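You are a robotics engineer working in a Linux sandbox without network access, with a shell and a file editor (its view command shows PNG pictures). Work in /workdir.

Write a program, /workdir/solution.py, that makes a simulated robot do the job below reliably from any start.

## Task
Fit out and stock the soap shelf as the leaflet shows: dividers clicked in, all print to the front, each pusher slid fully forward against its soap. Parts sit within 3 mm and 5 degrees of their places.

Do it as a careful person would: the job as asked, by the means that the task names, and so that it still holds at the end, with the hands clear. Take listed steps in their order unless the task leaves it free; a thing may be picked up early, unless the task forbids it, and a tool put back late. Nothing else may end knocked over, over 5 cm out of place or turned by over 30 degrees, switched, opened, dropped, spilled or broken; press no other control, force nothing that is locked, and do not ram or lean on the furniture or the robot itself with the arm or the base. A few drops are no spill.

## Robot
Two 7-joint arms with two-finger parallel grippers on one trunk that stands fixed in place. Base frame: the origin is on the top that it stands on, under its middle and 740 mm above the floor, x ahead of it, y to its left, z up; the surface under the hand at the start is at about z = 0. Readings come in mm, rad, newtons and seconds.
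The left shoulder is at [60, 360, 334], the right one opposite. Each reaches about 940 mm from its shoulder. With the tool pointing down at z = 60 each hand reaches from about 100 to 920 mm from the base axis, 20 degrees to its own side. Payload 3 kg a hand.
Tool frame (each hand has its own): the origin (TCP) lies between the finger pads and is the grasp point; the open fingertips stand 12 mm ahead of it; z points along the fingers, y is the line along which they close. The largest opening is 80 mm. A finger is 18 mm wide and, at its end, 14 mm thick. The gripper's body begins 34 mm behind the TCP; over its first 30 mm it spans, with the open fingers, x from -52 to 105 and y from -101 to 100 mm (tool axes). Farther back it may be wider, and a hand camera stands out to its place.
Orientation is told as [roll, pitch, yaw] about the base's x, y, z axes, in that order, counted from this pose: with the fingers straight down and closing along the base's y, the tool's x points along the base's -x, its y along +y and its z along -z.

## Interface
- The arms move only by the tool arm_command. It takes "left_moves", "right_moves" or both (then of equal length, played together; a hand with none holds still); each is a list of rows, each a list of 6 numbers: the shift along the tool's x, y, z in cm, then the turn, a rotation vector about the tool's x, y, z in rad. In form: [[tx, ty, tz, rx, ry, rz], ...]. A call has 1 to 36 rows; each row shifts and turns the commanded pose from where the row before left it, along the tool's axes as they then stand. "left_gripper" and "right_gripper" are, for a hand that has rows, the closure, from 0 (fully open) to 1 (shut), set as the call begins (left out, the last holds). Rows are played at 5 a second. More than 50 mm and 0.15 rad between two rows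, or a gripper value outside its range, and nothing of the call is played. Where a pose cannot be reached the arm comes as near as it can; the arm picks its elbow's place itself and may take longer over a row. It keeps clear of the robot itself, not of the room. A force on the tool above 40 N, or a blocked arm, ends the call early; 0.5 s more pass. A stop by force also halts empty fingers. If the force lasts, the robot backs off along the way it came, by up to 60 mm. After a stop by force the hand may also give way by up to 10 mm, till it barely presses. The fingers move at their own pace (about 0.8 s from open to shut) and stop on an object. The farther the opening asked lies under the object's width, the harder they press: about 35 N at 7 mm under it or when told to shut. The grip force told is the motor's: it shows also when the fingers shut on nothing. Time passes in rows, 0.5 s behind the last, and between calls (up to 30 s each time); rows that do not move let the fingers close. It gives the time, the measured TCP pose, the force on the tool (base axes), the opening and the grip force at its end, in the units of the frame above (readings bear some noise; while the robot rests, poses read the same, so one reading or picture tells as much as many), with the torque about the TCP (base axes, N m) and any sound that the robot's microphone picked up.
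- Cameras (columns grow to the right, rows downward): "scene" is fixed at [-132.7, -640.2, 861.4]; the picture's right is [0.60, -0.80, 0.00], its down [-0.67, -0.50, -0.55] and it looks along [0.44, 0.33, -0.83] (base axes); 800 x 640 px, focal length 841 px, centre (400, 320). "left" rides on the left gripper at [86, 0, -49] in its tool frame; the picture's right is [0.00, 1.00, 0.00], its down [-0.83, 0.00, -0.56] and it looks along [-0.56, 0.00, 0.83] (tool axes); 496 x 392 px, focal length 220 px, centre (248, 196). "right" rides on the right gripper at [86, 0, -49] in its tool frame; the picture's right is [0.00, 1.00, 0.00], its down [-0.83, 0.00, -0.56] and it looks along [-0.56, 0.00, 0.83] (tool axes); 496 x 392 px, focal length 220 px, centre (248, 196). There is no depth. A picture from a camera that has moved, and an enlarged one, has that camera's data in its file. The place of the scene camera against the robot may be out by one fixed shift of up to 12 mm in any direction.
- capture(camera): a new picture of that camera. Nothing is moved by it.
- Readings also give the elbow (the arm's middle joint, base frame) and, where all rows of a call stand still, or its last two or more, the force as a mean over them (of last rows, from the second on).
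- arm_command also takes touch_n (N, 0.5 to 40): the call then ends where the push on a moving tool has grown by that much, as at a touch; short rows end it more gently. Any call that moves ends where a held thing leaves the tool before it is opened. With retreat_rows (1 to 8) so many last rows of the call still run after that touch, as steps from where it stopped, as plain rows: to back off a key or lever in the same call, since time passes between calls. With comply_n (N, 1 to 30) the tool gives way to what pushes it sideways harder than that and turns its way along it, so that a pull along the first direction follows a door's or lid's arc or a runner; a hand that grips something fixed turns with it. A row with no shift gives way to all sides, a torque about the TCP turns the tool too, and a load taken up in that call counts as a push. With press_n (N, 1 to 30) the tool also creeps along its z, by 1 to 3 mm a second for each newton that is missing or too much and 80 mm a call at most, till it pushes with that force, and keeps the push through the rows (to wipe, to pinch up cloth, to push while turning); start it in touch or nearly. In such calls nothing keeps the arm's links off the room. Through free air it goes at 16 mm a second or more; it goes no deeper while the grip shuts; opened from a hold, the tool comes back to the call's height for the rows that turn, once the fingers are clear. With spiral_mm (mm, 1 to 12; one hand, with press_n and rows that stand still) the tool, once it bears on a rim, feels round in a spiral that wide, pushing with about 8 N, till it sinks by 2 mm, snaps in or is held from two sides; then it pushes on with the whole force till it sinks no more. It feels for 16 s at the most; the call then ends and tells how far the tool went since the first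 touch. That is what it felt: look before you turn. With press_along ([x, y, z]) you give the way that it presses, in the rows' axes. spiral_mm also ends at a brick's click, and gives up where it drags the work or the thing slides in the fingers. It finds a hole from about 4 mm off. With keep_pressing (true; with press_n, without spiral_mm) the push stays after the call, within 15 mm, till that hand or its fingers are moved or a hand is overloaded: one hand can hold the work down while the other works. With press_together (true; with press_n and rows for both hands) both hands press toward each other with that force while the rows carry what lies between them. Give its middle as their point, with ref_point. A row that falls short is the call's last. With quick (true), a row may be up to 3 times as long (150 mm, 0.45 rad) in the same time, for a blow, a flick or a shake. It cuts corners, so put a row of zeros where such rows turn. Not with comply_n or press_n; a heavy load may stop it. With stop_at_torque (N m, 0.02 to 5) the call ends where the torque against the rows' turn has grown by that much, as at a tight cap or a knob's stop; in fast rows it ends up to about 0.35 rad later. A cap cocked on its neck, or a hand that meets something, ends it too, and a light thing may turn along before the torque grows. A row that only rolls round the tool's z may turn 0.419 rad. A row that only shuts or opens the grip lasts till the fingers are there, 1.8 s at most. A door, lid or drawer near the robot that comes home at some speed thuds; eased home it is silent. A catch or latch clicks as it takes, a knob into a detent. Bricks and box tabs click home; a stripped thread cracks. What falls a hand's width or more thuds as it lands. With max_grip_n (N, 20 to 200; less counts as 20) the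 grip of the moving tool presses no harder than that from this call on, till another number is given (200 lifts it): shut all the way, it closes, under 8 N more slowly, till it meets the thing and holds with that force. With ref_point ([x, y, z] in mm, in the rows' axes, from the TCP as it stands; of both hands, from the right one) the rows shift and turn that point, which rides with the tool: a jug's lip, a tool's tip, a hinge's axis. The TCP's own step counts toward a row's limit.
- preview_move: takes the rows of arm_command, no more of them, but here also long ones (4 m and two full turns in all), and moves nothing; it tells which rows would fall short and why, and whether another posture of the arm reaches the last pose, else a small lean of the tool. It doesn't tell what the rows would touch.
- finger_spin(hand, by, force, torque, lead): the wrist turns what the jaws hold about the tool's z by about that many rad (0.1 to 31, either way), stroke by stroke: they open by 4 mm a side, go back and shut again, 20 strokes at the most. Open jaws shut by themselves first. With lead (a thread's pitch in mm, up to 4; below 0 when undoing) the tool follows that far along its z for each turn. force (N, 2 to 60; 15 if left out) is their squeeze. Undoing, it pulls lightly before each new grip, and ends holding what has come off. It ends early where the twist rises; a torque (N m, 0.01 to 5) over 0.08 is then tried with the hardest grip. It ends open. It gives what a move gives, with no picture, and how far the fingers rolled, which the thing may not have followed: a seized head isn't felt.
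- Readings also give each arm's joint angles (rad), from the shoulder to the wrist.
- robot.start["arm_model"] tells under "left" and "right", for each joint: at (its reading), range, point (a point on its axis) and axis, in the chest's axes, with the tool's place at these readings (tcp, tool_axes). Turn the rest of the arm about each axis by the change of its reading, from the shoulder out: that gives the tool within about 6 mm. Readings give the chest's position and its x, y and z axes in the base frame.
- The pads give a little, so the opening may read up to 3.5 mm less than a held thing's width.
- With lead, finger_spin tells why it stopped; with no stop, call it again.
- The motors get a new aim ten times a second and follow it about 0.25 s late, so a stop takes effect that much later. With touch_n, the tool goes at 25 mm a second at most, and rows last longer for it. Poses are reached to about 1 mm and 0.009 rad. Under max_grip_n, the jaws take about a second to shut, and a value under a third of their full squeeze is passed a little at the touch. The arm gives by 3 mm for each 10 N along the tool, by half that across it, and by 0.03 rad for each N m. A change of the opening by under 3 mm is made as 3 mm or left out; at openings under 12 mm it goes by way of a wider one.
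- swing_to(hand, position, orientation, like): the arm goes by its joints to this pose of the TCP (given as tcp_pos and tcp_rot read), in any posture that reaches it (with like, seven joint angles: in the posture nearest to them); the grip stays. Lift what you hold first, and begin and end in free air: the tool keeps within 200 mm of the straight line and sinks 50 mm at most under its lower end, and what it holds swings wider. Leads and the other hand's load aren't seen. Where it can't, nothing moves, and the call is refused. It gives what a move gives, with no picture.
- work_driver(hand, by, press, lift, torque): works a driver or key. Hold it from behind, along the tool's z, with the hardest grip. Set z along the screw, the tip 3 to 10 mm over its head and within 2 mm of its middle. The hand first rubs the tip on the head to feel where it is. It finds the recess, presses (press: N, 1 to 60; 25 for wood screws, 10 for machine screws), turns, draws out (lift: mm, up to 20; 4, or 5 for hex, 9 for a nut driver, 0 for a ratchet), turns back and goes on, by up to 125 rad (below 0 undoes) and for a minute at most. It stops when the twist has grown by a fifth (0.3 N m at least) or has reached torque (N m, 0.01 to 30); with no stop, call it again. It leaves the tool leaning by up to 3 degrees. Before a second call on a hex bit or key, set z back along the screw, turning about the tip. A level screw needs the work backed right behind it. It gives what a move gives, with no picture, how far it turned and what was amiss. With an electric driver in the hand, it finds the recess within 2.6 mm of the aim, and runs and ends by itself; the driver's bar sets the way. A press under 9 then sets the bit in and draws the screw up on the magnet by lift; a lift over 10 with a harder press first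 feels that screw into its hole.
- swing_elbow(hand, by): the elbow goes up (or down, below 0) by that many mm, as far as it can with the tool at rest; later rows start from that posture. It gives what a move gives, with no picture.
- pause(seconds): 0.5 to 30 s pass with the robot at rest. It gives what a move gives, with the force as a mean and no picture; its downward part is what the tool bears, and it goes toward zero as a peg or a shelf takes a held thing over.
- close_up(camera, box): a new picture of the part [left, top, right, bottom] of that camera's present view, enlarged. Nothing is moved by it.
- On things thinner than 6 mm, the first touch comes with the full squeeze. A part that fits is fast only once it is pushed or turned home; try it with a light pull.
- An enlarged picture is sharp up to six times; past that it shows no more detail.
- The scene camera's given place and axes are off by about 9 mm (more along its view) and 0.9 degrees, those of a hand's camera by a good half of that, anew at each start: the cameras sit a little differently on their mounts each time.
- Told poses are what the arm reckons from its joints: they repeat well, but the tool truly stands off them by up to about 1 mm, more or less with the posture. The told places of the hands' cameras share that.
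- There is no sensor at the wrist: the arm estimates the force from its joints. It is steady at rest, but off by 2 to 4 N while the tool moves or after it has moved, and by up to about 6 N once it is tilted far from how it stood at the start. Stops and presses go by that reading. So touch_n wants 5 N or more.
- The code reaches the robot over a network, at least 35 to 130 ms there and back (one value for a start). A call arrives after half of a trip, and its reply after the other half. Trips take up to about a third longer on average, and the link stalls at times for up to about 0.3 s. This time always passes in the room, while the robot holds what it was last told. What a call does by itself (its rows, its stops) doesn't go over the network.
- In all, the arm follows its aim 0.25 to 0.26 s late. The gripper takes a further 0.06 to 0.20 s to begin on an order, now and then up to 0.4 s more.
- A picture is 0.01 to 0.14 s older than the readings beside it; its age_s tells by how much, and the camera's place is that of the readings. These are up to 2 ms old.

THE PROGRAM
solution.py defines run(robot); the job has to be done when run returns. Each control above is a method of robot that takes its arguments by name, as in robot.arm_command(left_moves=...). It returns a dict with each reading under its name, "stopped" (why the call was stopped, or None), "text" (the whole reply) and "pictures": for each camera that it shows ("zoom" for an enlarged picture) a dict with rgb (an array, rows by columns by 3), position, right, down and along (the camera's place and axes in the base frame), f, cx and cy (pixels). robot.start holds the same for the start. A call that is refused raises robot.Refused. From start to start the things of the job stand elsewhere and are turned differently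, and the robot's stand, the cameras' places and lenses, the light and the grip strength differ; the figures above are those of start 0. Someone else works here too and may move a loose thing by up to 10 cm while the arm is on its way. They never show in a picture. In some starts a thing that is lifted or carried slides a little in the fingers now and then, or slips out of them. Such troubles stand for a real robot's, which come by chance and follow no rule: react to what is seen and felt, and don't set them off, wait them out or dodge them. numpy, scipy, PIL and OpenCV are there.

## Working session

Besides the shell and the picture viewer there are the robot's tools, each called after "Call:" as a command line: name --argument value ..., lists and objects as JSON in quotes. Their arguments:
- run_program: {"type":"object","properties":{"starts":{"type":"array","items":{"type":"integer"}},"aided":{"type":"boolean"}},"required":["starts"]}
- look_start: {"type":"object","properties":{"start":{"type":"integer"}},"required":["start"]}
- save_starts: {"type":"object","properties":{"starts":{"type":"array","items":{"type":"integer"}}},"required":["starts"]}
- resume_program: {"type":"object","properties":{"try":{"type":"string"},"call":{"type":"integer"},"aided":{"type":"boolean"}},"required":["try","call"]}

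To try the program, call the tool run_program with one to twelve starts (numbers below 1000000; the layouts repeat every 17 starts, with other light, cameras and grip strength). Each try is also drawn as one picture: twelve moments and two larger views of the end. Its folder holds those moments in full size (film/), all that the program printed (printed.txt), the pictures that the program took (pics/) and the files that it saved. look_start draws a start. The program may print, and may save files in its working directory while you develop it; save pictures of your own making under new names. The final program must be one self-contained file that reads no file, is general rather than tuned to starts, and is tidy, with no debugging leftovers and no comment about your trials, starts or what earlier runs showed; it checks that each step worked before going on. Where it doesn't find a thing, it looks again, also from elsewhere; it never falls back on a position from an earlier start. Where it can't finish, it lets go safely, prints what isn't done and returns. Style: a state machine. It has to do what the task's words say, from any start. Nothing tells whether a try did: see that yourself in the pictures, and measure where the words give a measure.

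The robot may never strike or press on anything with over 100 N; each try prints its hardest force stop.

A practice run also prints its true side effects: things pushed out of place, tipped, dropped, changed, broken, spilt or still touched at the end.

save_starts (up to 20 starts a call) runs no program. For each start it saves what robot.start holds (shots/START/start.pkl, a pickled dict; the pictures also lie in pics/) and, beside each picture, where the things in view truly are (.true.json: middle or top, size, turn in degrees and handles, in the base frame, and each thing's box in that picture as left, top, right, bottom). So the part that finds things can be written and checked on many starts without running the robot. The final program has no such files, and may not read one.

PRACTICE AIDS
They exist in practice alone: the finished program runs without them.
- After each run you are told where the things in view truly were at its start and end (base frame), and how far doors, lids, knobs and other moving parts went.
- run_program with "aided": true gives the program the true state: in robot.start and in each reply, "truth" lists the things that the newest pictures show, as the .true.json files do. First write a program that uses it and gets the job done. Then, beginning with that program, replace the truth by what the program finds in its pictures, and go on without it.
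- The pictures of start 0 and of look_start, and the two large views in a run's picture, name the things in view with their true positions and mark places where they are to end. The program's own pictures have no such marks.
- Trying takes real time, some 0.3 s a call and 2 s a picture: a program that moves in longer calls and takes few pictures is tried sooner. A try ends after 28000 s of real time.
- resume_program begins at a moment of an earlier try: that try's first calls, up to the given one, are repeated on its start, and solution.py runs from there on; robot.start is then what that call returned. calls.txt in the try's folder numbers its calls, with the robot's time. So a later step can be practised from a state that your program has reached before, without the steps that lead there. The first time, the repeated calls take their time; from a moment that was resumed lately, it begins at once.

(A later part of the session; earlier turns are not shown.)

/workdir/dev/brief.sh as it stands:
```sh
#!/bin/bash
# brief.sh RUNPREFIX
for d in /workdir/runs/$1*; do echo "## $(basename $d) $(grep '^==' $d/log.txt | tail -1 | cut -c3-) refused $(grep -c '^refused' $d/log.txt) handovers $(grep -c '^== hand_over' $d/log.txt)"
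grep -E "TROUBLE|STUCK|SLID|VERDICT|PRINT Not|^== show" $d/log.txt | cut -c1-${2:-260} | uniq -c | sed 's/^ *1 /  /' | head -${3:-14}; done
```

Call:
run_program --starts '[46,200,201,202,203,204,205,206,207,212,214,215]' --aided true

```text
start 46: the program ran to its end; ended at 1352 s after 905 calls; force stops 0; side effects: none; picture: runs/051_start46/film.png
truly, at the start (base frame, mm): front stop middle [320.0, -568.0, 27.0], turned -103.0 degrees; rose soap ticket middle [242.0, -550.0, 21.0], turned -103.0 degrees; rose soap box middle [567.0, 177.0, 44.0], turned 30.0 degrees; rose soap box middle [279.0, 89.0, 44.0], turned 62.0 degrees; front stop middle [359.0, -577.0, 27.0], turned -103.0 degrees; lemon soap ticket middle [281.0, -559.0, 21.0], turned -103.0 degrees; lemon soap box middle [482.0, 75.0, 44.0], turned 3.0 degrees; front stop middle [398.0, -586.0, 27.0], turned -103.0 degrees; ocean soap ticket middle [203.0, -541.0, 21.0], turned -103.0 degrees; ocean soap box middle [291.0, 342.0, 44.0], turned -10.0 degrees; offer sign middle [428.0, 172.0, 82.0], turned -91.0 degrees; divider middle [292.0, -318.0, 30.0], turned -102.0 degrees; divider middle [284.0, -353.0, 30.0], turned -102.0 degrees; divider middle [276.0, -388.0, 30.0], turned -102.0 degrees; divider middle [268.0, -423.0, 30.0], turned -102.0 degrees; ticket holder middle [301.0, -563.0, 8.0], turned -103.0 degrees
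truly, at the end (base frame, mm): front stop middle [272.0, -83.0, 35.0], turned -90.0 degrees; rose soap ticket middle [233.0, -83.0, 29.0], turned -90.0 degrees; rose soap box middle [325.0, -83.0, 60.0], turned -90.0 degrees; rose soap box middle [293.0, -83.0, 60.0], turned -90.0 degrees; front stop middle [273.0, -216.0, 35.0], turned -90.0 degrees; lemon soap ticket middle [234.0, -149.0, 29.0], turned -90.0 degrees; lemon soap box middle [325.0, -149.0, 60.0], turned -90.0 degrees; lemon soap box middle [293.0, -150.0, 60.0], turned -90.0 degrees; front stop middle [272.0, -149.0, 35.0], turned -89.0 degrees; ocean soap ticket middle [233.0, -215.0, 29.0], turned -90.0 degrees; ocean soap box middle [294.0, -215.0, 60.0], turned -90.0 degrees; ocean soap box middle [326.0, -216.0, 60.0], turned -90.0 degrees; offer sign middle [433.0, -149.0, 90.0], turned -90.0 degrees; divider middle [349.0, -116.0, 38.0], turned -90.0 degrees; divider middle [349.0, -50.0, 38.0], turned -90.0 degrees; divider middle [349.0, -182.0, 38.0], turned -90.0 degrees
truly, parts that move: left pusher slides from 0 (shut) to 118 (open) mm: -0 at the start, -0 to -0 on the way, -0 at the end; right pusher slides from 0 (shut) to 118 (open) mm: 0 at the start, 0 to 0 on the way, 0 at the end
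The shelf is fitted out and stocked.

start 200: the program ran to its end; ended at 1913 s after 1271 calls; force stops 0; side effects: ps stop2 on the floor; picture: runs/051_start200/film.png
truly, at the start (base frame, mm): front stop middle [364.0, -342.0, 27.0], turned -81.0 degrees; rose soap ticket middle [285.0, -355.0, 21.0], turned -81.0 degrees; rose soap box middle [56.0, 208.0, 44.0], turned -166.0 degrees; rose soap box middle [269.0, 407.0, 44.0], turned -32.0 degrees; front stop middle [404.0, -335.0, 27.0], turned -81.0 degrees; lemon soap ticket middle [325.0, -348.0, 21.0], turned -81.0 degrees; lemon soap box middle [388.0, 246.0, 44.0], turned -172.0 degrees; lemon soap box middle [241.0, 312.0, 44.0], turned 116.0 degrees; front stop middle [443.0, -328.0, 27.0], turned -81.0 degrees; ocean soap ticket middle [246.0, -361.0, 21.0], turned -81.0 degrees; ocean soap box middle [164.0, 219.0, 44.0], turned 73.0 degrees; ocean soap box middle [431.0, 468.0, 44.0], turned -39.0 degrees; offer sign middle [583.0, 295.0, 82.0], turned -74.0 degrees; divider middle [307.0, -119.0, 30.0], turned -75.0 degrees; divider middle [316.0, -154.0, 30.0], turned -75.0 degrees; divider middle [326.0, -189.0, 30.0], turned -75.0 degrees
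truly, at the end (base frame, mm): front stop middle [272.0, -16.0, 35.0], turned -89.0 degrees; rose soap ticket middle [233.0, 115.0, 29.0], turned -90.0 degrees; rose soap box middle [325.0, 116.0, 60.0], turned -90.0 degrees; rose soap box middle [293.0, 116.0, 60.0], turned -90.0 degrees; front stop middle [273.0, 49.0, 35.0], turned -90.0 degrees; lemon soap ticket middle [233.0, 50.0, 29.0], turned -90.0 degrees; lemon soap box middle [326.0, 49.0, 60.0], turned -90.0 degrees; lemon soap box middle [294.0, 50.0, 60.0], turned -90.0 degrees; ocean soap ticket middle [235.0, -16.0, 29.0], turned -90.0 degrees; ocean soap box middle [326.0, -16.0, 60.0], turned -90.0 degrees; ocean soap box middle [294.0, -16.0, 60.0], turned -90.0 degrees; offer sign middle [433.0, 51.0, 90.0], turned -90.0 degrees; divider middle [350.0, -49.0, 38.0], turned -90.0 degrees; divider middle [350.0, 17.0, 38.0], turned -90.0 degrees; divider middle [349.0, 83.0, 38.0], turned -90.0 degrees; divider middle [349.0, 149.0, 38.0], turned -90.0 degrees
The shelf is fitted out and stocked.

start 201: the program ran to its end; ended at 1441 s after 953 calls; force stops 0; side effects: none; picture: runs/051_start201/film.png
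truly, at the start (base frame, mm): front stop middle [371.0, -340.0, 27.0], turned -77.0 degrees; rose soap ticket middle [294.0, -358.0, 21.0], turned -77.0 degrees; rose soap box middle [244.0, 427.0, 44.0], turned -52.0 degrees; rose soap box middle [490.0, 16.0, 44.0], turned -100.0 degrees; front stop middle [410.0, -330.0, 27.0], turned -77.0 degrees; lemon soap ticket middle [333.0, -349.0, 21.0], turned -77.0 degrees; lemon soap box middle [167.0, 95.0, 44.0], turned 59.0 degrees; lemon soap box middle [286.0, 299.0, 44.0], turned 119.0 degrees; front stop middle [449.0, -321.0, 27.0], turned -77.0 degrees; ocean soap ticket middle [255.0, -368.0, 21.0], turned -77.0 degrees; ocean soap box middle [130.0, 185.0, 44.0], turned -85.0 degrees; ocean soap box middle [435.0, 418.0, 44.0], turned 18.0 degrees; offer sign middle [361.0, 280.0, 82.0], turned -90.0 degrees; divider middle [305.0, -120.0, 30.0], turned -99.0 degrees; divider middle [299.0, -156.0, 30.0], turned -99.0 degrees; divider middle [293.0, -191.0, 30.0], turned -99.0 degrees
truly, at the end (base frame, mm): front stop middle [272.0, 116.0, 35.0], turned -91.0 degrees; rose soap ticket middle [233.0, 117.0, 29.0], turned -90.0 degrees; rose soap box middle [326.0, 117.0, 60.0], turned -90.0 degrees; rose soap box middle [294.0, 116.0, 60.0], turned -90.0 degrees; front stop middle [271.0, 50.0, 35.0], turned -90.0 degrees; lemon soap ticket middle [233.0, 50.0, 29.0], turned -90.0 degrees; lemon soap box middle [294.0, 50.0, 60.0], turned -90.0 degrees; lemon soap box middle [326.0, 51.0, 60.0], turned -90.0 degrees; front stop middle [271.0, -16.0, 35.0], turned -90.0 degrees; ocean soap ticket middle [234.0, -16.0, 29.0], turned -90.0 degrees; ocean soap box middle [325.0, -17.0, 60.0], turned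 -90.0 degrees; ocean soap box middle [293.0, -16.0, 60.0], turned -90.0 degrees; offer sign middle [433.0, 50.0, 90.0], turned -90.0 degrees; divider middle [350.0, 149.0, 38.0], turned -90.0 degrees; divider middle [349.0, -49.0, 38.0], turned -90.0 degrees; divider middle [350.0, 17.0, 38.0], turned -90.0 degrees
The shelf is fitted out and stocked.

start 202: the program ran to its end; ended at 1178 s after 812 calls; force stops 0; side effects: none; picture: runs/051_start202/film.png
truly, at the start (base frame, mm): front stop middle [370.0, -336.0, 27.0], turned -91.0 degrees; rose soap ticket middle [290.0, -335.0, 21.0], turned -91.0 degrees; rose soap box middle [517.0, 379.0, 44.0], turned 168.0 degrees; rose soap box middle [253.0, 456.0, 44.0], turned 87.0 degrees; front stop middle [410.0, -337.0, 27.0], turned -91.0 degrees; lemon soap ticket middle [330.0, -335.0, 21.0], turned -91.0 degrees; lemon soap box middle [295.0, 267.0, 44.0], turned 107.0 degrees; lemon soap box middle [369.0, 454.0, 44.0], turned 124.0 degrees; front stop middle [450.0, -337.0, 27.0], turned -91.0 degrees; ocean soap ticket middle [250.0, -334.0, 21.0], turned -91.0 degrees; ocean soap box middle [399.0, 167.0, 44.0], turned 103.0 degrees; ocean soap box middle [171.0, 71.0, 44.0], turned 132.0 degrees; offer sign middle [451.0, 285.0, 82.0], turned -90.0 degrees; divider middle [318.0, -153.0, 30.0], turned -93.0 degrees; divider middle [316.0, -189.0, 30.0], turned -93.0 degrees; divider middle [314.0, -225.0, 30.0], turned -93.0 degrees
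truly, at the end (base frame, mm): front stop middle [273.0, 66.0, 35.0], turned -89.0 degrees; rose soap ticket middle [234.0, 66.0, 29.0], turned -90.0 degrees; rose soap box middle [294.0, 66.0, 60.0], turned -90.0 degrees; rose soap box middle [326.0, 67.0, 60.0], turned -90.0 degrees; front stop middle [273.0, 0.0, 35.0], turned -90.0 degrees; lemon soap ticket middle [234.0, 0.0, 29.0], turned -90.0 degrees; lemon soap box middle [294.0, -1.0, 60.0], turned -90.0 degrees; lemon soap box middle [326.0, -1.0, 60.0], turned -90.0 degrees; front stop middle [273.0, -65.0, 35.0], turned -89.0 degrees; ocean soap ticket middle [234.0, -66.0, 29.0], turned -90.0 degrees; ocean soap box middle [294.0, -67.0, 60.0], turned -90.0 degrees; ocean soap box middle [326.0, -66.0, 60.0], turned -90.0 degrees; offer sign middle [434.0, 0.0, 90.0], turned -90.0 degrees; divider middle [350.0, -99.0, 38.0], turned -90.0 degrees; divider middle [350.0, -33.0, 38.0], turned -90.0 degrees; divider middle [350.0, 33.0, 38.0], turned -90.0 degrees
The shelf is fitted out and stocked.

start 203: the program ran to its end; ended at 1428 s after 939 calls; force stops 0; side effects: none; picture: runs/051_start203/film.png
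truly, at the start (base frame, mm): front stop middle [338.0, -241.0, 27.0], turned -96.0 degrees; rose soap ticket middle [259.0, -233.0, 21.0], turned -96.0 degrees; rose soap box middle [307.0, 527.0, 44.0], turned -30.0 degrees; front stop middle [378.0, -245.0, 27.0], turned -96.0 degrees; lemon soap ticket middle [298.0, -237.0, 21.0], turned -96.0 degrees; lemon soap box middle [271.0, 427.0, 44.0], turned 128.0 degrees; lemon soap box middle [232.0, 316.0, 44.0], turned 32.0 degrees; front stop middle [418.0, -249.0, 27.0], turned -96.0 degrees; ocean soap ticket middle [219.0, -229.0, 21.0], turned -96.0 degrees; ocean soap box middle [404.0, 317.0, 44.0], turned -131.0 degrees; ocean soap box middle [531.0, 450.0, 44.0], turned -24.0 degrees; offer sign middle [449.0, 474.0, 82.0], turned -92.0 degrees; divider middle [318.0, -39.0, 30.0], turned -90.0 degrees; divider middle [318.0, -75.0, 30.0], turned -90.0 degrees; divider middle [318.0, -111.0, 30.0], turned -90.0 degrees; divider middle [318.0, -147.0, 30.0], turned -90.0 degrees
truly, at the end (base frame, mm): front stop middle [273.0, 150.0, 35.0], turned -90.0 degrees; rose soap ticket middle [233.0, 216.0, 29.0], turned -90.0 degrees; rose soap box middle [325.0, 216.0, 60.0], turned -90.0 degrees; rose soap box middle [293.0, 216.0, 60.0], turned -90.0 degrees; front stop middle [272.0, 216.0, 35.0], turned -91.0 degrees; lemon soap ticket middle [233.0, 150.0, 29.0], turned -90.0 degrees; lemon soap box middle [326.0, 151.0, 60.0], turned -90.0 degrees; lemon soap box middle [294.0, 151.0, 60.0], turned -90.0 degrees; front stop middle [271.0, 84.0, 35.0], turned -90.0 degrees; ocean soap ticket middle [234.0, 84.0, 29.0], turned -90.0 degrees; ocean soap box middle [326.0, 84.0, 60.0], turned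 -90.0 degrees; ocean soap box middle [294.0, 83.0, 60.0], turned -90.0 degrees; offer sign middle [434.0, 149.0, 90.0], turned -90.0 degrees; divider middle [350.0, 51.0, 38.0], turned -90.0 degrees; divider middle [350.0, 117.0, 38.0], turned -90.0 degrees; divider middle [349.0, 183.0, 38.0], turned -90.0 degrees
The shelf is fitted out and stocked.

start 204: the program ran to its end; ended at 894 s after 593 calls; force stops 0; side effects: none; picture: runs/051_start204/film.png
truly, at the start (base frame, mm): front stop middle [377.0, -555.0, 27.0], turned -102.0 degrees; rose soap ticket middle [299.0, -538.0, 21.0], turned -102.0 degrees; rose soap box middle [516.0, -218.0, 44.0], turned -89.0 degrees; front stop middle [416.0, -564.0, 27.0], turned -102.0 degrees; lemon soap ticket middle [338.0, -547.0, 21.0], turned -102.0 degrees; lemon soap box middle [490.0, 290.0, 44.0], turned -176.0 degrees; front stop middle [456.0, -573.0, 27.0], turned -102.0 degrees; ocean soap ticket middle [260.0, -530.0, 21.0], turned -102.0 degrees; ocean soap box middle [560.0, 169.0, 44.0], turned 121.0 degrees; offer sign middle [425.0, 129.0, 82.0], turned -86.0 degrees; divider middle [371.0, -327.0, 30.0], turned -89.0 degrees; divider middle [371.0, -363.0, 30.0], turned -89.0 degrees; divider middle [372.0, -399.0, 30.0], turned -89.0 degrees; divider middle [372.0, -435.0, 30.0], turned -89.0 degrees; leaflet middle [655.0, -117.0, 133.0], turned -88.0 degrees; left pusher middle [407.0, -84.0, 44.0], slid to -0.0 (shut 0.0, open 118.0)
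truly, at the end (base frame, mm): front stop middle [378.0, -554.0, 27.0], turned -102.0 degrees; rose soap ticket middle [300.0, -539.0, 21.0], turned -102.0 degrees; rose soap box middle [516.0, -218.0, 44.0], turned -89.0 degrees; front stop middle [417.0, -564.0, 27.0], turned -102.0 degrees; lemon soap ticket middle [339.0, -547.0, 21.0], turned -102.0 degrees; lemon soap box middle [490.0, 290.0, 44.0], turned -176.0 degrees; lemon soap box middle [328.0, 23.0, 44.0], turned 43.0 degrees; front stop middle [456.0, -573.0, 27.0], turned -102.0 degrees; ocean soap ticket middle [261.0, -530.0, 21.0], turned -102.0 degrees; ocean soap box middle [315.0, 109.0, 44.0], turned -62.0 degrees; ocean soap box middle [560.0, 169.0, 44.0], turned 121.0 degrees; offer sign middle [425.0, 129.0, 82.0], turned -86.0 degrees; divider middle [350.0, -183.0, 38.0], turned -90.0 degrees; divider middle [350.0, -117.0, 38.0], turned -90.0 degrees; divider middle [350.0, -51.0, 38.0], turned -90.0 degrees; divider middle [350.0, -249.0, 38.0], turned -90.0 degrees
truly, parts that move: left pusher slides from 0 (shut) to 118 (open) mm: -0 at the start, -0 to -0 on the way, 0 at the end; right pusher slides from 0 (shut) to 118 (open) mm: 0 at the start, 0 to 0 on the way, 0 at the end; middle pusher slides from 0 (shut) to 118 (open) mm: 0 at the start, 0 to 0 on the way, 0 at the end
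the front stop is not to be found
Not done: front stop, front stop, front stop, first rose soap, first lemon soap, first ocean soap, second rose soap, second lemon soap, second ocean soap, rose pusher, lemon pusher, ocean pusher, rose ticket, ocean ticket, lemon ticket, sign

start 205: the program ran to its end; ended at 1355 s after 959 calls; force stops 0; side effects: none; picture: runs/051_start205/film.png
truly, at the start (base frame, mm): front stop middle [367.0, -438.0, 27.0], turned -81.0 degrees; rose soap ticket middle [288.0, -450.0, 21.0], turned -81.0 degrees; rose soap box middle [304.0, 142.0, 44.0], turned 93.0 degrees; front stop middle [407.0, -432.0, 27.0], turned -81.0 degrees; lemon soap ticket middle [328.0, -444.0, 21.0], turned -81.0 degrees; lemon soap box middle [476.0, 396.0, 44.0], turned 169.0 degrees; front stop middle [446.0, -425.0, 27.0], turned -81.0 degrees; ocean soap ticket middle [249.0, -457.0, 21.0], turned -81.0 degrees; ocean soap box middle [495.0, 54.0, 44.0], turned -32.0 degrees; offer sign middle [423.0, 216.0, 82.0], turned -73.0 degrees; divider middle [316.0, -221.0, 30.0], turned -89.0 degrees; divider middle [317.0, -257.0, 30.0], turned -89.0 degrees; divider middle [317.0, -293.0, 30.0], turned -89.0 degrees; divider middle [318.0, -329.0, 30.0], turned -89.0 degrees; left pusher middle [407.0, 16.0, 44.0], slid to -0.0 (shut 0.0, open 118.0); leaflet middle [644.0, -42.0, 133.0], turned -89.0 degrees
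truly, at the end (base frame, mm): front stop middle [271.0, 17.0, 35.0], turned -90.0 degrees; rose soap ticket middle [234.0, 17.0, 29.0], turned -90.0 degrees; rose soap box middle [294.0, 16.0, 60.0], turned -90.0 degrees; rose soap box middle [326.0, 16.0, 60.0], turned -90.0 degrees; front stop middle [273.0, -50.0, 35.0], turned -90.0 degrees; lemon soap ticket middle [233.0, -50.0, 29.0], turned -90.0 degrees; lemon soap box middle [326.0, -50.0, 60.0], turned -90.0 degrees; lemon soap box middle [294.0, -50.0, 60.0], turned -90.0 degrees; front stop middle [273.0, -115.0, 35.0], turned -90.0 degrees; ocean soap ticket middle [233.0, -115.0, 29.0], turned -90.0 degrees; ocean soap box middle [294.0, -115.0, 60.0], turned -90.0 degrees; ocean soap box middle [326.0, -116.0, 60.0], turned -90.0 degrees; offer sign middle [433.0, -49.0, 90.0], turned -90.0 degrees; divider middle [350.0, -149.0, 38.0], turned -90.0 degrees; divider middle [350.0, -83.0, 38.0], turned -90.0 degrees; divider middle [350.0, -17.0, 38.0], turned -90.0 degrees
truly, parts that move: left pusher slides from 0 (shut) to 118 (open) mm: -0 at the start, -0 to 58 on the way, 58 at the end; middle pusher slides from 0 (shut) to 118 (open) mm: 0 at the start, 0 to 58 on the way, 58 at the end; right pusher slides from 0 (shut) to 118 (open) mm: 0 at the start, 0 to 58 on the way, 58 at the end
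The shelf is fitted out and stocked.

start 206: the program ran to its end; ended at 1722 s after 1176 calls; force stops 0; side effects: none; picture: runs/051_start206/film.png
truly, at the start (base frame, mm): front stop middle [344.0, -533.0, 27.0], turned -83.0 degrees; rose soap ticket middle [265.0, -542.0, 21.0], turned -83.0 degrees; rose soap box middle [92.0, 58.0, 44.0], turned 6.0 degrees; front stop middle [384.0, -528.0, 27.0], turned -83.0 degrees; lemon soap ticket middle [304.0, -538.0, 21.0], turned -83.0 degrees; lemon soap box middle [551.0, 92.0, 44.0], turned -23.0 degrees; lemon soap box middle [159.0, 181.0, 44.0], turned -73.0 degrees; front stop middle [423.0, -523.0, 27.0], turned -83.0 degrees; ocean soap ticket middle [225.0, -547.0, 21.0], turned -83.0 degrees; ocean soap box middle [102.0, -69.0, 44.0], turned 146.0 degrees; offer sign middle [435.0, 105.0, 82.0], turned -101.0 degrees; divider middle [310.0, -310.0, 30.0], turned -94.0 degrees; divider middle [308.0, -345.0, 30.0], turned -94.0 degrees; divider middle [305.0, -381.0, 30.0], turned -94.0 degrees; divider middle [302.0, -417.0, 30.0], turned -94.0 degrees; leaflet middle [597.0, -196.0, 133.0], turned -85.0 degrees
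truly, at the end (base frame, mm): front stop middle [272.0, -83.0, 35.0], turned -90.0 degrees; rose soap ticket middle [233.0, -84.0, 29.0], turned -90.0 degrees; rose soap box middle [294.0, -84.0, 60.0], turned -90.0 degrees; rose soap box middle [326.0, -85.0, 60.0], turned -90.0 degrees; front stop middle [273.0, -216.0, 35.0], turned -90.0 degrees; lemon soap ticket middle [234.0, -149.0, 29.0], turned -90.0 degrees; lemon soap box middle [293.0, -150.0, 60.0], turned -90.0 degrees; lemon soap box middle [325.0, -152.0, 60.0], turned -90.0 degrees; front stop middle [273.0, -150.0, 35.0], turned -90.0 degrees; ocean soap ticket middle [234.0, -216.0, 29.0], turned -90.0 degrees; ocean soap box middle [293.0, -215.0, 60.0], turned -90.0 degrees; offer sign middle [434.0, -149.0, 90.0], turned -90.0 degrees; divider middle [349.0, -249.0, 38.0], turned -90.0 degrees; divider middle [349.0, -183.0, 38.0], turned -90.0 degrees; divider middle [349.0, -51.0, 38.0], turned -90.0 degrees; divider middle [349.0, -117.0, 38.0], turned -90.0 degrees
truly, parts that move: middle pusher slides from 0 (shut) to 118 (open) mm: 0 at the start, 0 to 0 on the way, 0 at the end; right pusher slides from 0 (shut) to 118 (open) mm: 0 at the start, 0 to 0 on the way, 0 at the end
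The shelf is fitted out and stocked.

start 207: the program ran to its end; ended at 1180 s after 797 calls; force stops 0; side effects: none; picture: runs/051_start207/film.png
truly, at the start (base frame, mm): front stop middle [368.0, -548.0, 27.0], turned -83.0 degrees; rose soap ticket middle [289.0, -558.0, 21.0], turned -83.0 degrees; rose soap box middle [320.0, 77.0, 44.0], turned 116.0 degrees; front stop middle [408.0, -543.0, 27.0], turned -83.0 degrees; lemon soap ticket middle [329.0, -553.0, 21.0], turned -83.0 degrees; lemon soap box middle [130.0, 41.0, 44.0], turned 48.0 degrees; front stop middle [448.0, -538.0, 27.0], turned -83.0 degrees; ocean soap ticket middle [249.0, -563.0, 21.0], turned -83.0 degrees; ocean soap box middle [201.0, 184.0, 44.0], turned 56.0 degrees; offer sign middle [468.0, 151.0, 82.0], turned -97.0 degrees; divider middle [350.0, -327.0, 30.0], turned -95.0 degrees; divider middle [347.0, -362.0, 30.0], turned -95.0 degrees; divider middle [344.0, -398.0, 30.0], turned -95.0 degrees; divider middle [341.0, -434.0, 30.0], turned -95.0 degrees; left pusher middle [407.0, -84.0, 44.0], slid to -0.0 (shut 0.0, open 118.0); leaflet middle [622.0, -284.0, 133.0], turned -97.0 degrees
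truly, at the end (base frame, mm): front stop middle [271.0, -84.0, 35.0], turned -90.0 degrees; rose soap ticket middle [234.0, -83.0, 29.0], turned -91.0 degrees; rose soap box middle [294.0, -83.0, 60.0], turned -90.0 degrees; rose soap box middle [326.0, -84.0, 60.0], turned -90.0 degrees; front stop middle [271.0, -216.0, 35.0], turned -90.0 degrees; lemon soap ticket middle [234.0, -150.0, 29.0], turned -90.0 degrees; lemon soap box middle [294.0, -150.0, 60.0], turned -90.0 degrees; lemon soap box middle [326.0, -151.0, 60.0], turned -90.0 degrees; front stop middle [271.0, -150.0, 35.0], turned -90.0 degrees; ocean soap ticket middle [235.0, -216.0, 29.0], turned -90.0 degrees; ocean soap box middle [294.0, -216.0, 60.0], turned -90.0 degrees; ocean soap box middle [326.0, -215.0, 60.0], turned -90.0 degrees; offer sign middle [434.0, -150.0, 90.0], turned -90.0 degrees; divider middle [350.0, -117.0, 38.0], turned -90.0 degrees; divider middle [350.0, -51.0, 38.0], turned -90.0 degrees; divider middle [350.0, -249.0, 38.0], turned -90.0 degrees
truly, parts that move: left pusher slides from 0 (shut) to 118 (open) mm: -0 at the start, -0 to -0 on the way, 0 at the end; middle pusher slides from 0 (shut) to 118 (open) mm: 0 at the start, 0 to 0 on the way, 0 at the end; right pusher slides from 0 (shut) to 118 (open) mm: 0 at the start, 0 to 0 on the way, 0 at the end
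The shelf is fitted out and stocked.

start 212: the program ran to its end; ended at 1660 s after 1056 calls; force stops 0; side effects: none; picture: runs/051_start212/film.png
truly, at the start (base frame, mm): front stop middle [379.0, -422.0, 27.0], turned -89.0 degrees; rose soap ticket middle [299.0, -424.0, 21.0], turned -89.0 degrees; rose soap box middle [338.0, 453.0, 44.0], turned -42.0 degrees; rose soap box middle [498.0, -61.0, 44.0], turned 86.0 degrees; front stop middle [419.0, -421.0, 27.0], turned -89.0 degrees; lemon soap ticket middle [339.0, -423.0, 21.0], turned -89.0 degrees; lemon soap box middle [236.0, 368.0, 44.0], turned 43.0 degrees; lemon soap box middle [156.0, 145.0, 44.0], turned 4.0 degrees; front stop middle [459.0, -420.0, 27.0], turned -89.0 degrees; ocean soap ticket middle [259.0, -425.0, 21.0], turned -89.0 degrees; ocean soap box middle [240.0, 240.0, 44.0], turned 87.0 degrees; ocean soap box middle [321.0, 227.0, 44.0], turned 144.0 degrees; offer sign middle [467.0, 196.0, 82.0], turned -119.0 degrees; divider middle [323.0, -215.0, 30.0], turned -81.0 degrees; divider middle [329.0, -250.0, 30.0], turned -81.0 degrees; divider middle [334.0, -286.0, 30.0], turned -81.0 degrees
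truly, at the end (base frame, mm): front stop middle [273.0, 16.0, 35.0], turned -90.0 degrees; rose soap ticket middle [234.0, 16.0, 29.0], turned -90.0 degrees; rose soap box middle [294.0, 16.0, 60.0], turned -90.0 degrees; rose soap box middle [326.0, 16.0, 60.0], turned -90.0 degrees; front stop middle [273.0, -49.0, 35.0], turned -90.0 degrees; lemon soap ticket middle [233.0, -50.0, 29.0], turned -90.0 degrees; lemon soap box middle [326.0, -50.0, 60.0], turned -90.0 degrees; lemon soap box middle [294.0, -51.0, 60.0], turned -90.0 degrees; front stop middle [271.0, -116.0, 35.0], turned -90.0 degrees; ocean soap ticket middle [234.0, -116.0, 29.0], turned -90.0 degrees; ocean soap box middle [326.0, -115.0, 60.0], turned -90.0 degrees; ocean soap box middle [294.0, -115.0, 60.0], turned -90.0 degrees; offer sign middle [434.0, -50.0, 90.0], turned -90.0 degrees; divider middle [350.0, -149.0, 38.0], turned -90.0 degrees; divider middle [350.0, -83.0, 38.0], turned -90.0 degrees; divider middle [350.0, -17.0, 38.0], turned -90.0 degrees
The shelf is fitted out and stocked.

start 214: the program ran to its end; ended at 1740 s after 1156 calls; force stops 0; side effects: none; picture: runs/051_start214/film.png
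truly, at the start (base frame, mm): front stop middle [337.0, -363.0, 27.0], turned -85.0 degrees; rose soap ticket middle [257.0, -370.0, 21.0], turned -85.0 degrees; rose soap box middle [215.0, 258.0, 44.0], turned 117.0 degrees; rose soap box middle [213.0, 384.0, 44.0], turned -98.0 degrees; front stop middle [377.0, -359.0, 27.0], turned -85.0 degrees; lemon soap ticket middle [297.0, -366.0, 21.0], turned -85.0 degrees; lemon soap box middle [485.0, -23.0, 44.0], turned 64.0 degrees; lemon soap box middle [286.0, 362.0, 44.0], turned 121.0 degrees; front stop middle [417.0, -356.0, 27.0], turned -85.0 degrees; ocean soap ticket middle [217.0, -373.0, 21.0], turned -85.0 degrees; ocean soap box middle [298.0, 233.0, 44.0], turned 28.0 degrees; ocean soap box middle [517.0, 426.0, 44.0], turned -26.0 degrees; offer sign middle [425.0, 375.0, 82.0], turned -99.0 degrees; divider middle [229.0, -129.0, 30.0], turned -89.0 degrees; divider middle [230.0, -165.0, 30.0], turned -89.0 degrees; divider middle [231.0, -201.0, 30.0], turned -89.0 degrees
truly, at the end (base frame, mm): front stop middle [271.0, 116.0, 35.0], turned -90.0 degrees; rose soap ticket middle [234.0, 116.0, 29.0], turned -90.0 degrees; rose soap box middle [294.0, 116.0, 60.0], turned -90.0 degrees; rose soap box middle [326.0, 117.0, 60.0], turned -90.0 degrees; front stop middle [273.0, 50.0, 35.0], turned -90.0 degrees; lemon soap ticket middle [234.0, 51.0, 29.0], turned -90.0 degrees; lemon soap box middle [326.0, 50.0, 60.0], turned -90.0 degrees; lemon soap box middle [294.0, 50.0, 60.0], turned -90.0 degrees; front stop middle [273.0, -16.0, 35.0], turned -89.0 degrees; ocean soap ticket middle [233.0, -16.0, 29.0], turned -90.0 degrees; ocean soap box middle [326.0, -15.0, 60.0], turned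 -90.0 degrees; ocean soap box middle [294.0, -16.0, 60.0], turned -90.0 degrees; offer sign middle [434.0, 51.0, 90.0], turned -90.0 degrees; divider middle [350.0, -49.0, 38.0], turned -90.0 degrees; divider middle [350.0, 17.0, 38.0], turned -90.0 degrees; divider middle [350.0, 83.0, 38.0], turned -90.0 degrees
The shelf is fitted out and stocked.

start 215: the program ran to its end; ended at 1257 s after 841 calls; force stops 0; side effects: none; picture: runs/051_start215/film.png
truly, at the start (base frame, mm): front stop middle [336.0, -451.0, 27.0], turned -73.0 degrees; rose soap ticket middle [259.0, -474.0, 21.0], turned -73.0 degrees; rose soap box middle [69.0, 210.0, 44.0], turned -87.0 degrees; rose soap box middle [609.0, 273.0, 44.0], turned -175.0 degrees; front stop middle [374.0, -439.0, 27.0], turned -73.0 degrees; lemon soap ticket middle [298.0, -462.0, 21.0], turned -73.0 degrees; lemon soap box middle [328.0, 134.0, 44.0], turned -165.0 degrees; lemon soap box middle [535.0, 193.0, 44.0], turned -83.0 degrees; front stop middle [413.0, -428.0, 27.0], turned -73.0 degrees; ocean soap ticket middle [221.0, -485.0, 21.0], turned -73.0 degrees; ocean soap box middle [206.0, 174.0, 44.0], turned 156.0 degrees; ocean soap box middle [290.0, 438.0, 44.0], turned -69.0 degrees; offer sign middle [429.0, 249.0, 82.0], turned -89.0 degrees; divider middle [330.0, -231.0, 30.0], turned -97.0 degrees; divider middle [326.0, -266.0, 30.0], turned -97.0 degrees; divider middle [321.0, -302.0, 30.0], turned -97.0 degrees
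truly, at the end (base frame, mm): front stop middle [272.0, -49.0, 35.0], turned -90.0 degrees; rose soap ticket middle [234.0, 17.0, 29.0], turned -90.0 degrees; rose soap box middle [325.0, 17.0, 60.0], turned -90.0 degrees; rose soap box middle [293.0, 16.0, 60.0], turned -90.0 degrees; front stop middle [273.0, 16.0, 35.0], turned -90.0 degrees; lemon soap ticket middle [234.0, -50.0, 29.0], turned -90.0 degrees; lemon soap box middle [293.0, -50.0, 60.0], turned -90.0 degrees; lemon soap box middle [325.0, -50.0, 60.0], turned -90.0 degrees; front stop middle [271.0, -115.0, 35.0], turned -90.0 degrees; ocean soap ticket middle [234.0, -116.0, 29.0], turned -90.0 degrees; ocean soap box middle [293.0, -114.0, 60.0], turned -90.0 degrees; ocean soap box middle [325.0, -116.0, 60.0], turned -90.0 degrees; offer sign middle [433.0, -50.0, 90.0], turned -90.0 degrees; divider middle [349.0, -148.0, 38.0], turned -90.0 degrees; divider middle [349.0, -82.0, 38.0], turned -90.0 degrees; divider middle [349.0, -16.0, 38.0], turned -90.0 degrees
The shelf is fitted out and stocked.
```

```bash
cd /workdir; dev/brief.sh 051 200 12 | cut -c1-200
```

```text
## 051_start200  report  call 1269 t=1913 real=1228 refused 1 handovers 4
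     SLID
  TROUBLE the right hand did not get where it should
  TROUBLE the front stop has slipped out of the right hand
     SLID
  TROUBLE the rose soap has slipped out of the right hand
  == show  call 653 t=944 real=654
  TROUBLE the right hand did not get where it should
     SLID
  TROUBLE the ocean soap has slipped out of the right hand
  == show  call 855 t=1267 real=874
     SLID
  VERDICT ['front stop ?', 'second lemon soap [ 0.9 -2.3  0. ] tilt 0 yaw -1']
## 051_start201  report  call 951 t=1441 real=1011 refused 6 handovers 2
  TROUBLE the divider has slipped out of the left hand
     SLID
  TROUBLE the right hand did not get where it should
  VERDICT ['divider ?', 'front stop [-1.6 -0.9  0. ] tilt 4 yaw -0', 'front stop [-1.9 -0.9  0. ] tilt 4 yaw -0', 'second ocean soap [-1.2 -2.2  0. ] tilt 0 yaw -0']
## 051_start202  report  call 810 t=1178 real=839 refused 5 handovers 0
  VERDICT ['divider ?']
## 051_start203  report  call 937 t=1428 real=1006 refused 6 handovers 0
     SLID
  VERDICT ['divider ?', 'front stop [-0.5 -0.2  0. ] tilt 4 yaw -0', 'sign [ 2.3 -1.4  0.5] tilt 1 yaw -0']
## 051_start204  report  call 591 t=893 real=669 refused 0 handovers 1
      2 TROUBLE the divider has slipped out of the right hand
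  TROUBLE the front stop has slipped out of the right hand
  STUCK the front stop is not to be found
  PRINT Not done: front stop, front stop, front stop, first rose soap, first lemon soap, first ocean soap, second rose soap, second lemon soap, second ocean soap, rose pusher, lemon pusher, ocean push
  VERDICT ['divider ?', 'front stop ?', 'front stop ?', 'front stop ?', 'first rose soap ?', 'first lemon soap ?', 'first ocean soap ?', 'second rose soap ?', 'second lemon soap ?', 'second ocean soap
## 051_start205  report  call 957 t=1355 real=937 refused 6 handovers 0
     SLID
  TROUBLE the sign is not where it was
  VERDICT ['divider ?', 'front stop [-2.  -0.2  0. ] tilt 4 yaw 0']
## 051_start206  report  call 1174 t=1722 real=1133 refused 3 handovers 2
  TROUBLE the front stop has slipped out of the right hand
     SLID
  TROUBLE the lemon soap has slipped out of the right hand
  TROUBLE the rose ticket did not go all the way in
      2    SLID
      2 TROUBLE the sign is not where it was
  VERDICT ['divider ?', 'front stop [ 1.2 -0.6  0. ] tilt 4 yaw 0']
## 051_start207  report  call 795 t=1180 real=884 refused 0 handovers 0
  VERDICT ['divider ?', 'front stop [-1.2 -0.3  0. ] tilt 4 yaw -1', 'front stop [-1.9 -0.3  0. ] tilt 5 yaw -1', 'front stop [-2.5 -0.3  0. ] tilt 5 yaw -1']
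## 051_start212  report  call 1054 t=1659 real=1149 refused 3 handovers 2
     SLID
  TROUBLE the lemon ticket has slipped out of the right hand
  TROUBLE the lemon ticket has slipped out of the left hand
  VERDICT ['divider ?', 'front stop [-1.3 -0.4  0. ] tilt 5 yaw -0']
## 051_start214  report  call 1154 t=1740 real=1155 refused 2 handovers 5
      2 TROUBLE the ocean soap has slipped out of the right hand
  TROUBLE the ocean soap is not where it was
  == show  call 793 t=1190 real=852
  VERDICT ['divider ?', 'front stop [-0.8  0.1  0. ] tilt 4 yaw -0']
## 051_start215  report  call 839 t=1256 real=903 refused 3 handovers 0
  VERDICT ['divider ?', 'sign [ 1.  -2.5  0.5] tilt 1 yaw -0']
## 051_start46  report  call 903 t=1352 real=955 refused 1 handovers 0
      2    SLID
  VERDICT ['divider ?']
```

```bash
cd /workdir; grep -ah VERDICT runs/04[5-9]*/log.txt runs/05*/log.txt | grep -ao "front stop \[[^]]*\] tilt [0-9]*" | awk '{print $NF}' | sort | uniq -c; n=$(grep -a -n "TROUBLE" runs/051_start200/log.txt | head -1 | cut -d: -f1); sed -n "$((n-14)),$((n+100))p" runs/051_start200/log.txt | grep -av "swing\|paint\|review" | cut -c1-200 | head -90
```

```text
     16 4
      4 5
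    glide r [ 444.6 -335.9   65.9] err [-0.3 -0.6 -0.2] [ 0. -3. -2.] F [-0. -2.  1.] w 17.1  
    glide r [ 444.6 -335.9   45.9] err [0.1 0.5 0.3] [ 2. -1.  9.] F [-2. -2.  1.] w 17.1 {'touch_n': 7} 
   closed 2.8 [-2.4 -1.6  0.9] [ 0.54  0.13  0.06  0.    0.   -0.01]
    glide r [ 444.6 -335.4   76.2] err [-0.2  0.2 -0.4] [ 0. -1.  1.] F [-1. -1.  2.] w 2.8  
    glide r [ 444.6 -335.4  167.2] err [ 0.3 -0.5  0.3] [-1.  5. -1.] F [-0. -2.  1.] w 2.8  
== hold  call 303 t=427 real=287
== carry  call 304 t=427 real=288
== insert  call 307 t=431 real=290
   fit 046 shelf sup 0.93 n 671 d [-0.91 -0.86 -0.36] [-0.6 -1.3  5.1]
   TRUE front stop d [  0.9  -2.3 -18.8] tilt 16 believed 0.2 OFF
   fit 047 held front stop sup 0.47 n 433 d [-0.22 -0.15 -0.95] [-1.9  0.  -6.1]
   fit 048 wide front stop sup 0.36 n 433 d [-0.33  2.44 -3.05] [-231.6    1.4    0.1]
    glide r [272.6 -24.2  77.6] err [0.5 4.5 5.4] [15. -6.  2.] F [-0.  8. 17.] w 2.1  
    glide r [272.6 -24.2  77.6] err [0.6 4.  5.1] [ 8. -4.  1.] F [ 0. 15. 30.] w 2.4  
TROUBLE the right hand did not get where it should
PRINT the right hand did not get where it should; trying again
== recover  call 318 t=452 real=307
    glide r [273.2 -20.2  82.7] err [ 0.  -0.3  0. ] [-2. -0.  0.] F [ 0. 14. 31.] w 2.4 {'touch_n': 7} 
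    glide r [273.  -20.5 112.7] err [ -0.5  -7.5 -10.6] [-19.   5.  -5.] F [-2. -0.  2.] w 2.4  
    glide r [272.5 -28.  156.8] err [ 0.1 -0.7 -0.9] [ 0. -2. -1.] F [-1. -1. -0.] w 2.4  
TROUBLE the front stop has slipped out of the right hand
PRINT the front stop has slipped out of the right hand; trying again
== recover  call 326 t=463 real=315
== next_step  call 327 t=467 real=316
== search  call 327 t=467 real=316
   hunt [(0.0, 0.8), (0.03, 0.74), (-0.19, 0.38), (-0.22, 0.39), (0.07, 0.35), (0.0, 0.74), (-0.37, 0.01), (-0.45, 0.04), (0.03, 0.65), (-0.21, 0.42), (0.07, 0.42), (-0.36, 0.0), (-3.5, 0.0), (-0.24, 
   fit 049 hunt sup 0.42 n 230 d [-0.97 -1.5  -2.76] [ 11.4 -47.8 -41.1]
   hunt [(0.03, 0.46), (0.05, 0.38), (-0.03, 0.65), (-0.09, 0.61), (0.07, 0.71), (0.07, 0.42), (-0.08, 0.42), (-0.08, 0.5), (0.02, 0.44), (0.06, 0.6), (0.05, 0.59), (-0.09, 0.45), (-3.5, 0.0), (-0.34,
   fit 050 hunt sup 0.71 n 490 d [-0.84 -0.2  -1.75] [37.3 83.  22.7]
   TRUE front stop d [ 131.  -130.4 -233.3] tilt 0 believed 63.6 OFF
  found front stop (array([ 12. , -51.1,  19.7]), 82.8)
   hunt [(0.12, 0.18), (0.13, 0.32), (0.09, 0.23), (0.09, 0.37), (0.07, 0.36), (0.09, 0.24), (0.11, 0.38), (0.05, 0.31), (0.12, 0.25), (0.09, 0.29), (0.07, 0.35), (0.1, 0.29), (0.08, 0.29), (-0.34, 0.
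   fit 051 hunt sup 0.38 n 365 d [-4.16 -2.18  1.12] [ 75.9 -34.1  23.4]
   hunt [(0.14, 0.61), (0.12, 0.63), (0.12, 0.63), (0.06, 0.54), (0.08, 0.59), (0.09, 0.6), (-0.0, 0.64), (-0.0, 0.54), (0.09, 0.66), (0.1, 0.74), (0.06, 0.49), (-0.01, 0.68), (-0.22, 0.5), (-0.18, 0.
   fit 052 hunt sup 0.74 n 788 d [-4.21  4.67  3.24] [-138.1   11.5 -107.1]
   TRUE front stop d [-9.1 -1.8  0.5] tilt 2 believed 28.8 OFF
  found front stop (array([291.3, 117.9,  18.9]), -9.5)
   fit 053 shelf sup 0.91 n 2447 d [ 0.16  1.18 -1.14] [ 0.  -0.  -5.1]
   hunt [(0.07, 0.61), (0.04, 0.44), (0.08, 0.44), (0.06, 0.45), (0.09, 0.46), (0.07, 0.49), (0.09, 0.57), (0.06, 0.68), (0.06, 0.55), (0.06, 0.42), (0.07, 0.35), (0.07, 0.59), (-0.09, 0.54), (-0.34, 
   fit 056 hunt sup 0.68 n 626 d [1.34 1.62 3.34] [ 18.4 -89.9 -36.9]
   TRUE front stop d [8.6 0.4 1.1] tilt 2 believed 18.4 OFF
  found front stop (array([256.2, 115.9,  14.9]), 1.0)
== next_step  call 438 t=624 real=420
== choose  call 438 t=624 real=420
  plan front stop [256. 116.] front stop cost 5.0 [('left', 'Z/X o10 l0 a0', 0, 111), ('left', 'Z/X o10 l0 a0', 0, 113)]
== approach  call 438 t=624 real=422
   fit 057 resting front stop sup 0.73 n 159 d [ 0.27 -0.09 -0.04] [-12.3  11.1   5.3]
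== grasp  call 444 t=637 real=426
    glide l [279.3 115.4  81.6] err [-0.6 -0.8  0.6] [ 0. -4.  0.] F [-2.  1.  3.] w 17.1  
   fit 058 resting front stop sup 0.80 n 81 d [-0.06 -0.73  0.13] [ -8.6  12.7 -14.4]
    glide l [277.  114.8  73.5] err [ 0.1  0.4 -0.1] [1. 4. 2.] F [-1. -0.  3.] w 17.1  
    glide l [272.2 114.8  60.2] err [ 0.2 -0.6 -0.1] [1. 4. 2.] F [0. 0. 3.] w 17.1 {'touch_n': 7} 
   closed 4.9 [4.9 0.4 1.3] [-0.99  2.28 -1.66 -0.01 -0.    0.01]
    glide l [284.2 113.8  87.8] err [-2.3  0.9 -1.2] [ 1. 11. -2.] F [-0.  1.  1.] w 2.4  
    glide l [287.3 113.8 167.7] err [-0.6  0.6  0.3] [-4.  2.  3.] F [-0. -1.  1.] w 2.4  
== hold  call 451 t=648 real=431
== carry  call 452 t=648 real=432
== insert  call 456 t=652 real=435
   fit 059 shelf sup 0.99 n 517 d [-0.07  0.19 -0.32] [2.1 0.  0.6]
   TRUE front stop d [ 0.3  0.7 -6.8] tilt 1 believed 0.2 OFF
   fit 060 held front stop sup 0.63 n 450 d [0.24 2.83 0.09] [ -3.9 -13.6 -14.6]
   fit 061 wide front stop sup 0.83 n 450 d [ 0.24  1.86 -6.23] [ 19.  -15.2 -15.1]
   SLID
    glide l [272.3 -18.9  92.5] err [-0.1  0.5 -0.1] [ 1.  1. -6.] F [-1.  0.  4.] w 2.4  
   fit 062 shelf sup 0.95 n 552 d [ 0.07 -0.44 -0.39] [2.  0.2 0.7]
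    glide l [272.4 -19.4  87.4] err [-0.4 -0.   0.5] [1. 1. 1.] F [-1.  1.  1.] w 2.4 {'touch_n': 10} 
    glide l [272.4 -19.4  85.4] err [ 0.4 -0.5 -0.4] [1. 1. 1.] F [-1.  2.  3.] w 2.4 {'touch_n': 10} 
    glide l [272.4 -19.4  83.9] err [-0.6 -0.3  0.1] [-7.  3.  2.] F [-1.  0.  3.] w 2.4 {'touch_n': 10} 
    glide l [271.8 -19.7  61.4] err [ 0.6 -0.1 20.5] [ 0. -2. -1.] F [-1.  1.  4.] w 2.4 {'touch_n': 7} stopped in row 4 (left hand): TOUCH
   touched front stop (0, 0) [-0.1  -0.8  14.49] 15.0
    glide l [272.4 -19.8  74.9] err [0.4 0.3 6.7] [-4. -1.  1.] F [-2.  0.  2.] w 2.4 {'touch_n': 13, 'comply_n': 1} stopped in row 8 (left hand): TOUCH
   complied [ 0.36 -0.72 14.18]
    glide l [272.8 -19.5  89.6] err [ 0.1 -0.4 -0.2] [-1. -0. -0.] F [-1.  1. -0.] w 2.4  
    glide l [272.4 -17.8  87.4] err [-0.2 -0.1  0.3] [-4. -4.  0.] F [-2. -0.  2.] w 2.4 {'touch_n': 10} 
    glide l [272.4 -17.8  85.4] err [ 0.1  0.1 -0.4] [0. 6. 1.] F [-2.  1.  1.] w 2.4 {'touch_n': 10} 
    glide l [272.4 -17.8  83.9] err [-0.1 -0.   0. ] [ 5. -4.  0.] F [-1.  0.  2.] w 2.4 {'touch_n': 10} 
    glide l [272.3 -17.8  61.4] err [ 0.5 -0.2 19.6] [0. 0. 0.] F [-1.  1.  3.] w 2.4 {'touch_n': 7} stopped in row 5 (left hand): TOUCH
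   touched front stop (0, 1.6) [ 0.65  1.67 13.62] 15.0
    glide l [272.8 -18.   74. ] err [-0.1 -0.1  6.2] [ 1. -2. -4.] F [-1.  3.  3.] w 2.4 {'touch_n': 13, 'comply_n': 1} stopped in row 6 (left hand): TOUCH
   complied [ 0.67  1.63 12.82]
    glide l [272.7 -18.1  88.2] err [-0.1 -0.1  0.3] [-3. -2.  0.] F [-1.  0.  2.] w 2.4  
    glide l [272.4 -21.   87.4] err [-0.2  0.2  0. ] [ 5.  1. -3.] F [-1.  3.  3.] w 2.4 {'touch_n': 10} 
    glide l [272.4 -21.   85.4] err [ 0.3 -0.  -0.6] [-2.  4.  7.] F [-1.  1.  3.] w 2.4 {'touch_n': 10} 
    glide l [272.4 -21.   83.9] err [ 0.2 -0.   0.9] [-6. -6. -4.] F [-1.  2.  2.] w 2.4 {'touch_n': 10} 
    glide l [272.6 -21.   61.4] err [ 0.3 -0.5 20.5] [0. 0. 0.] F [-1.  1.  3.] w 2.4 {'touch_n': 7} stopped in row 3 (left hand): TOUCH
   touched front stop (0, -1.6) [ 0.79 -2.44 14.5 ] 15.0
    glide l [272.9 -21.5  74.9] err [-0.1  0.4  6.5] [ 0. -1.  2.] F [-2.  4.  3.] w 2.4 {'touch_n': 13, 'comply_n': 1} stopped in row 7 (left hand): TOUCH
   complied [ 0.75 -2.04 14.  ]
    glide l [272.8 -21.1  89.4] err [-0.1 -0.5 -0.2] [-3. -0. -0.] F [-1.  2.  0.] w 2.4  
    glide l [274.  -19.4  87.4] err [-0.1  0.5  0.3] [ 1. -1. -2.] F [-1.  0.  2.] w 2.4 {'touch_n': 10} 
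```

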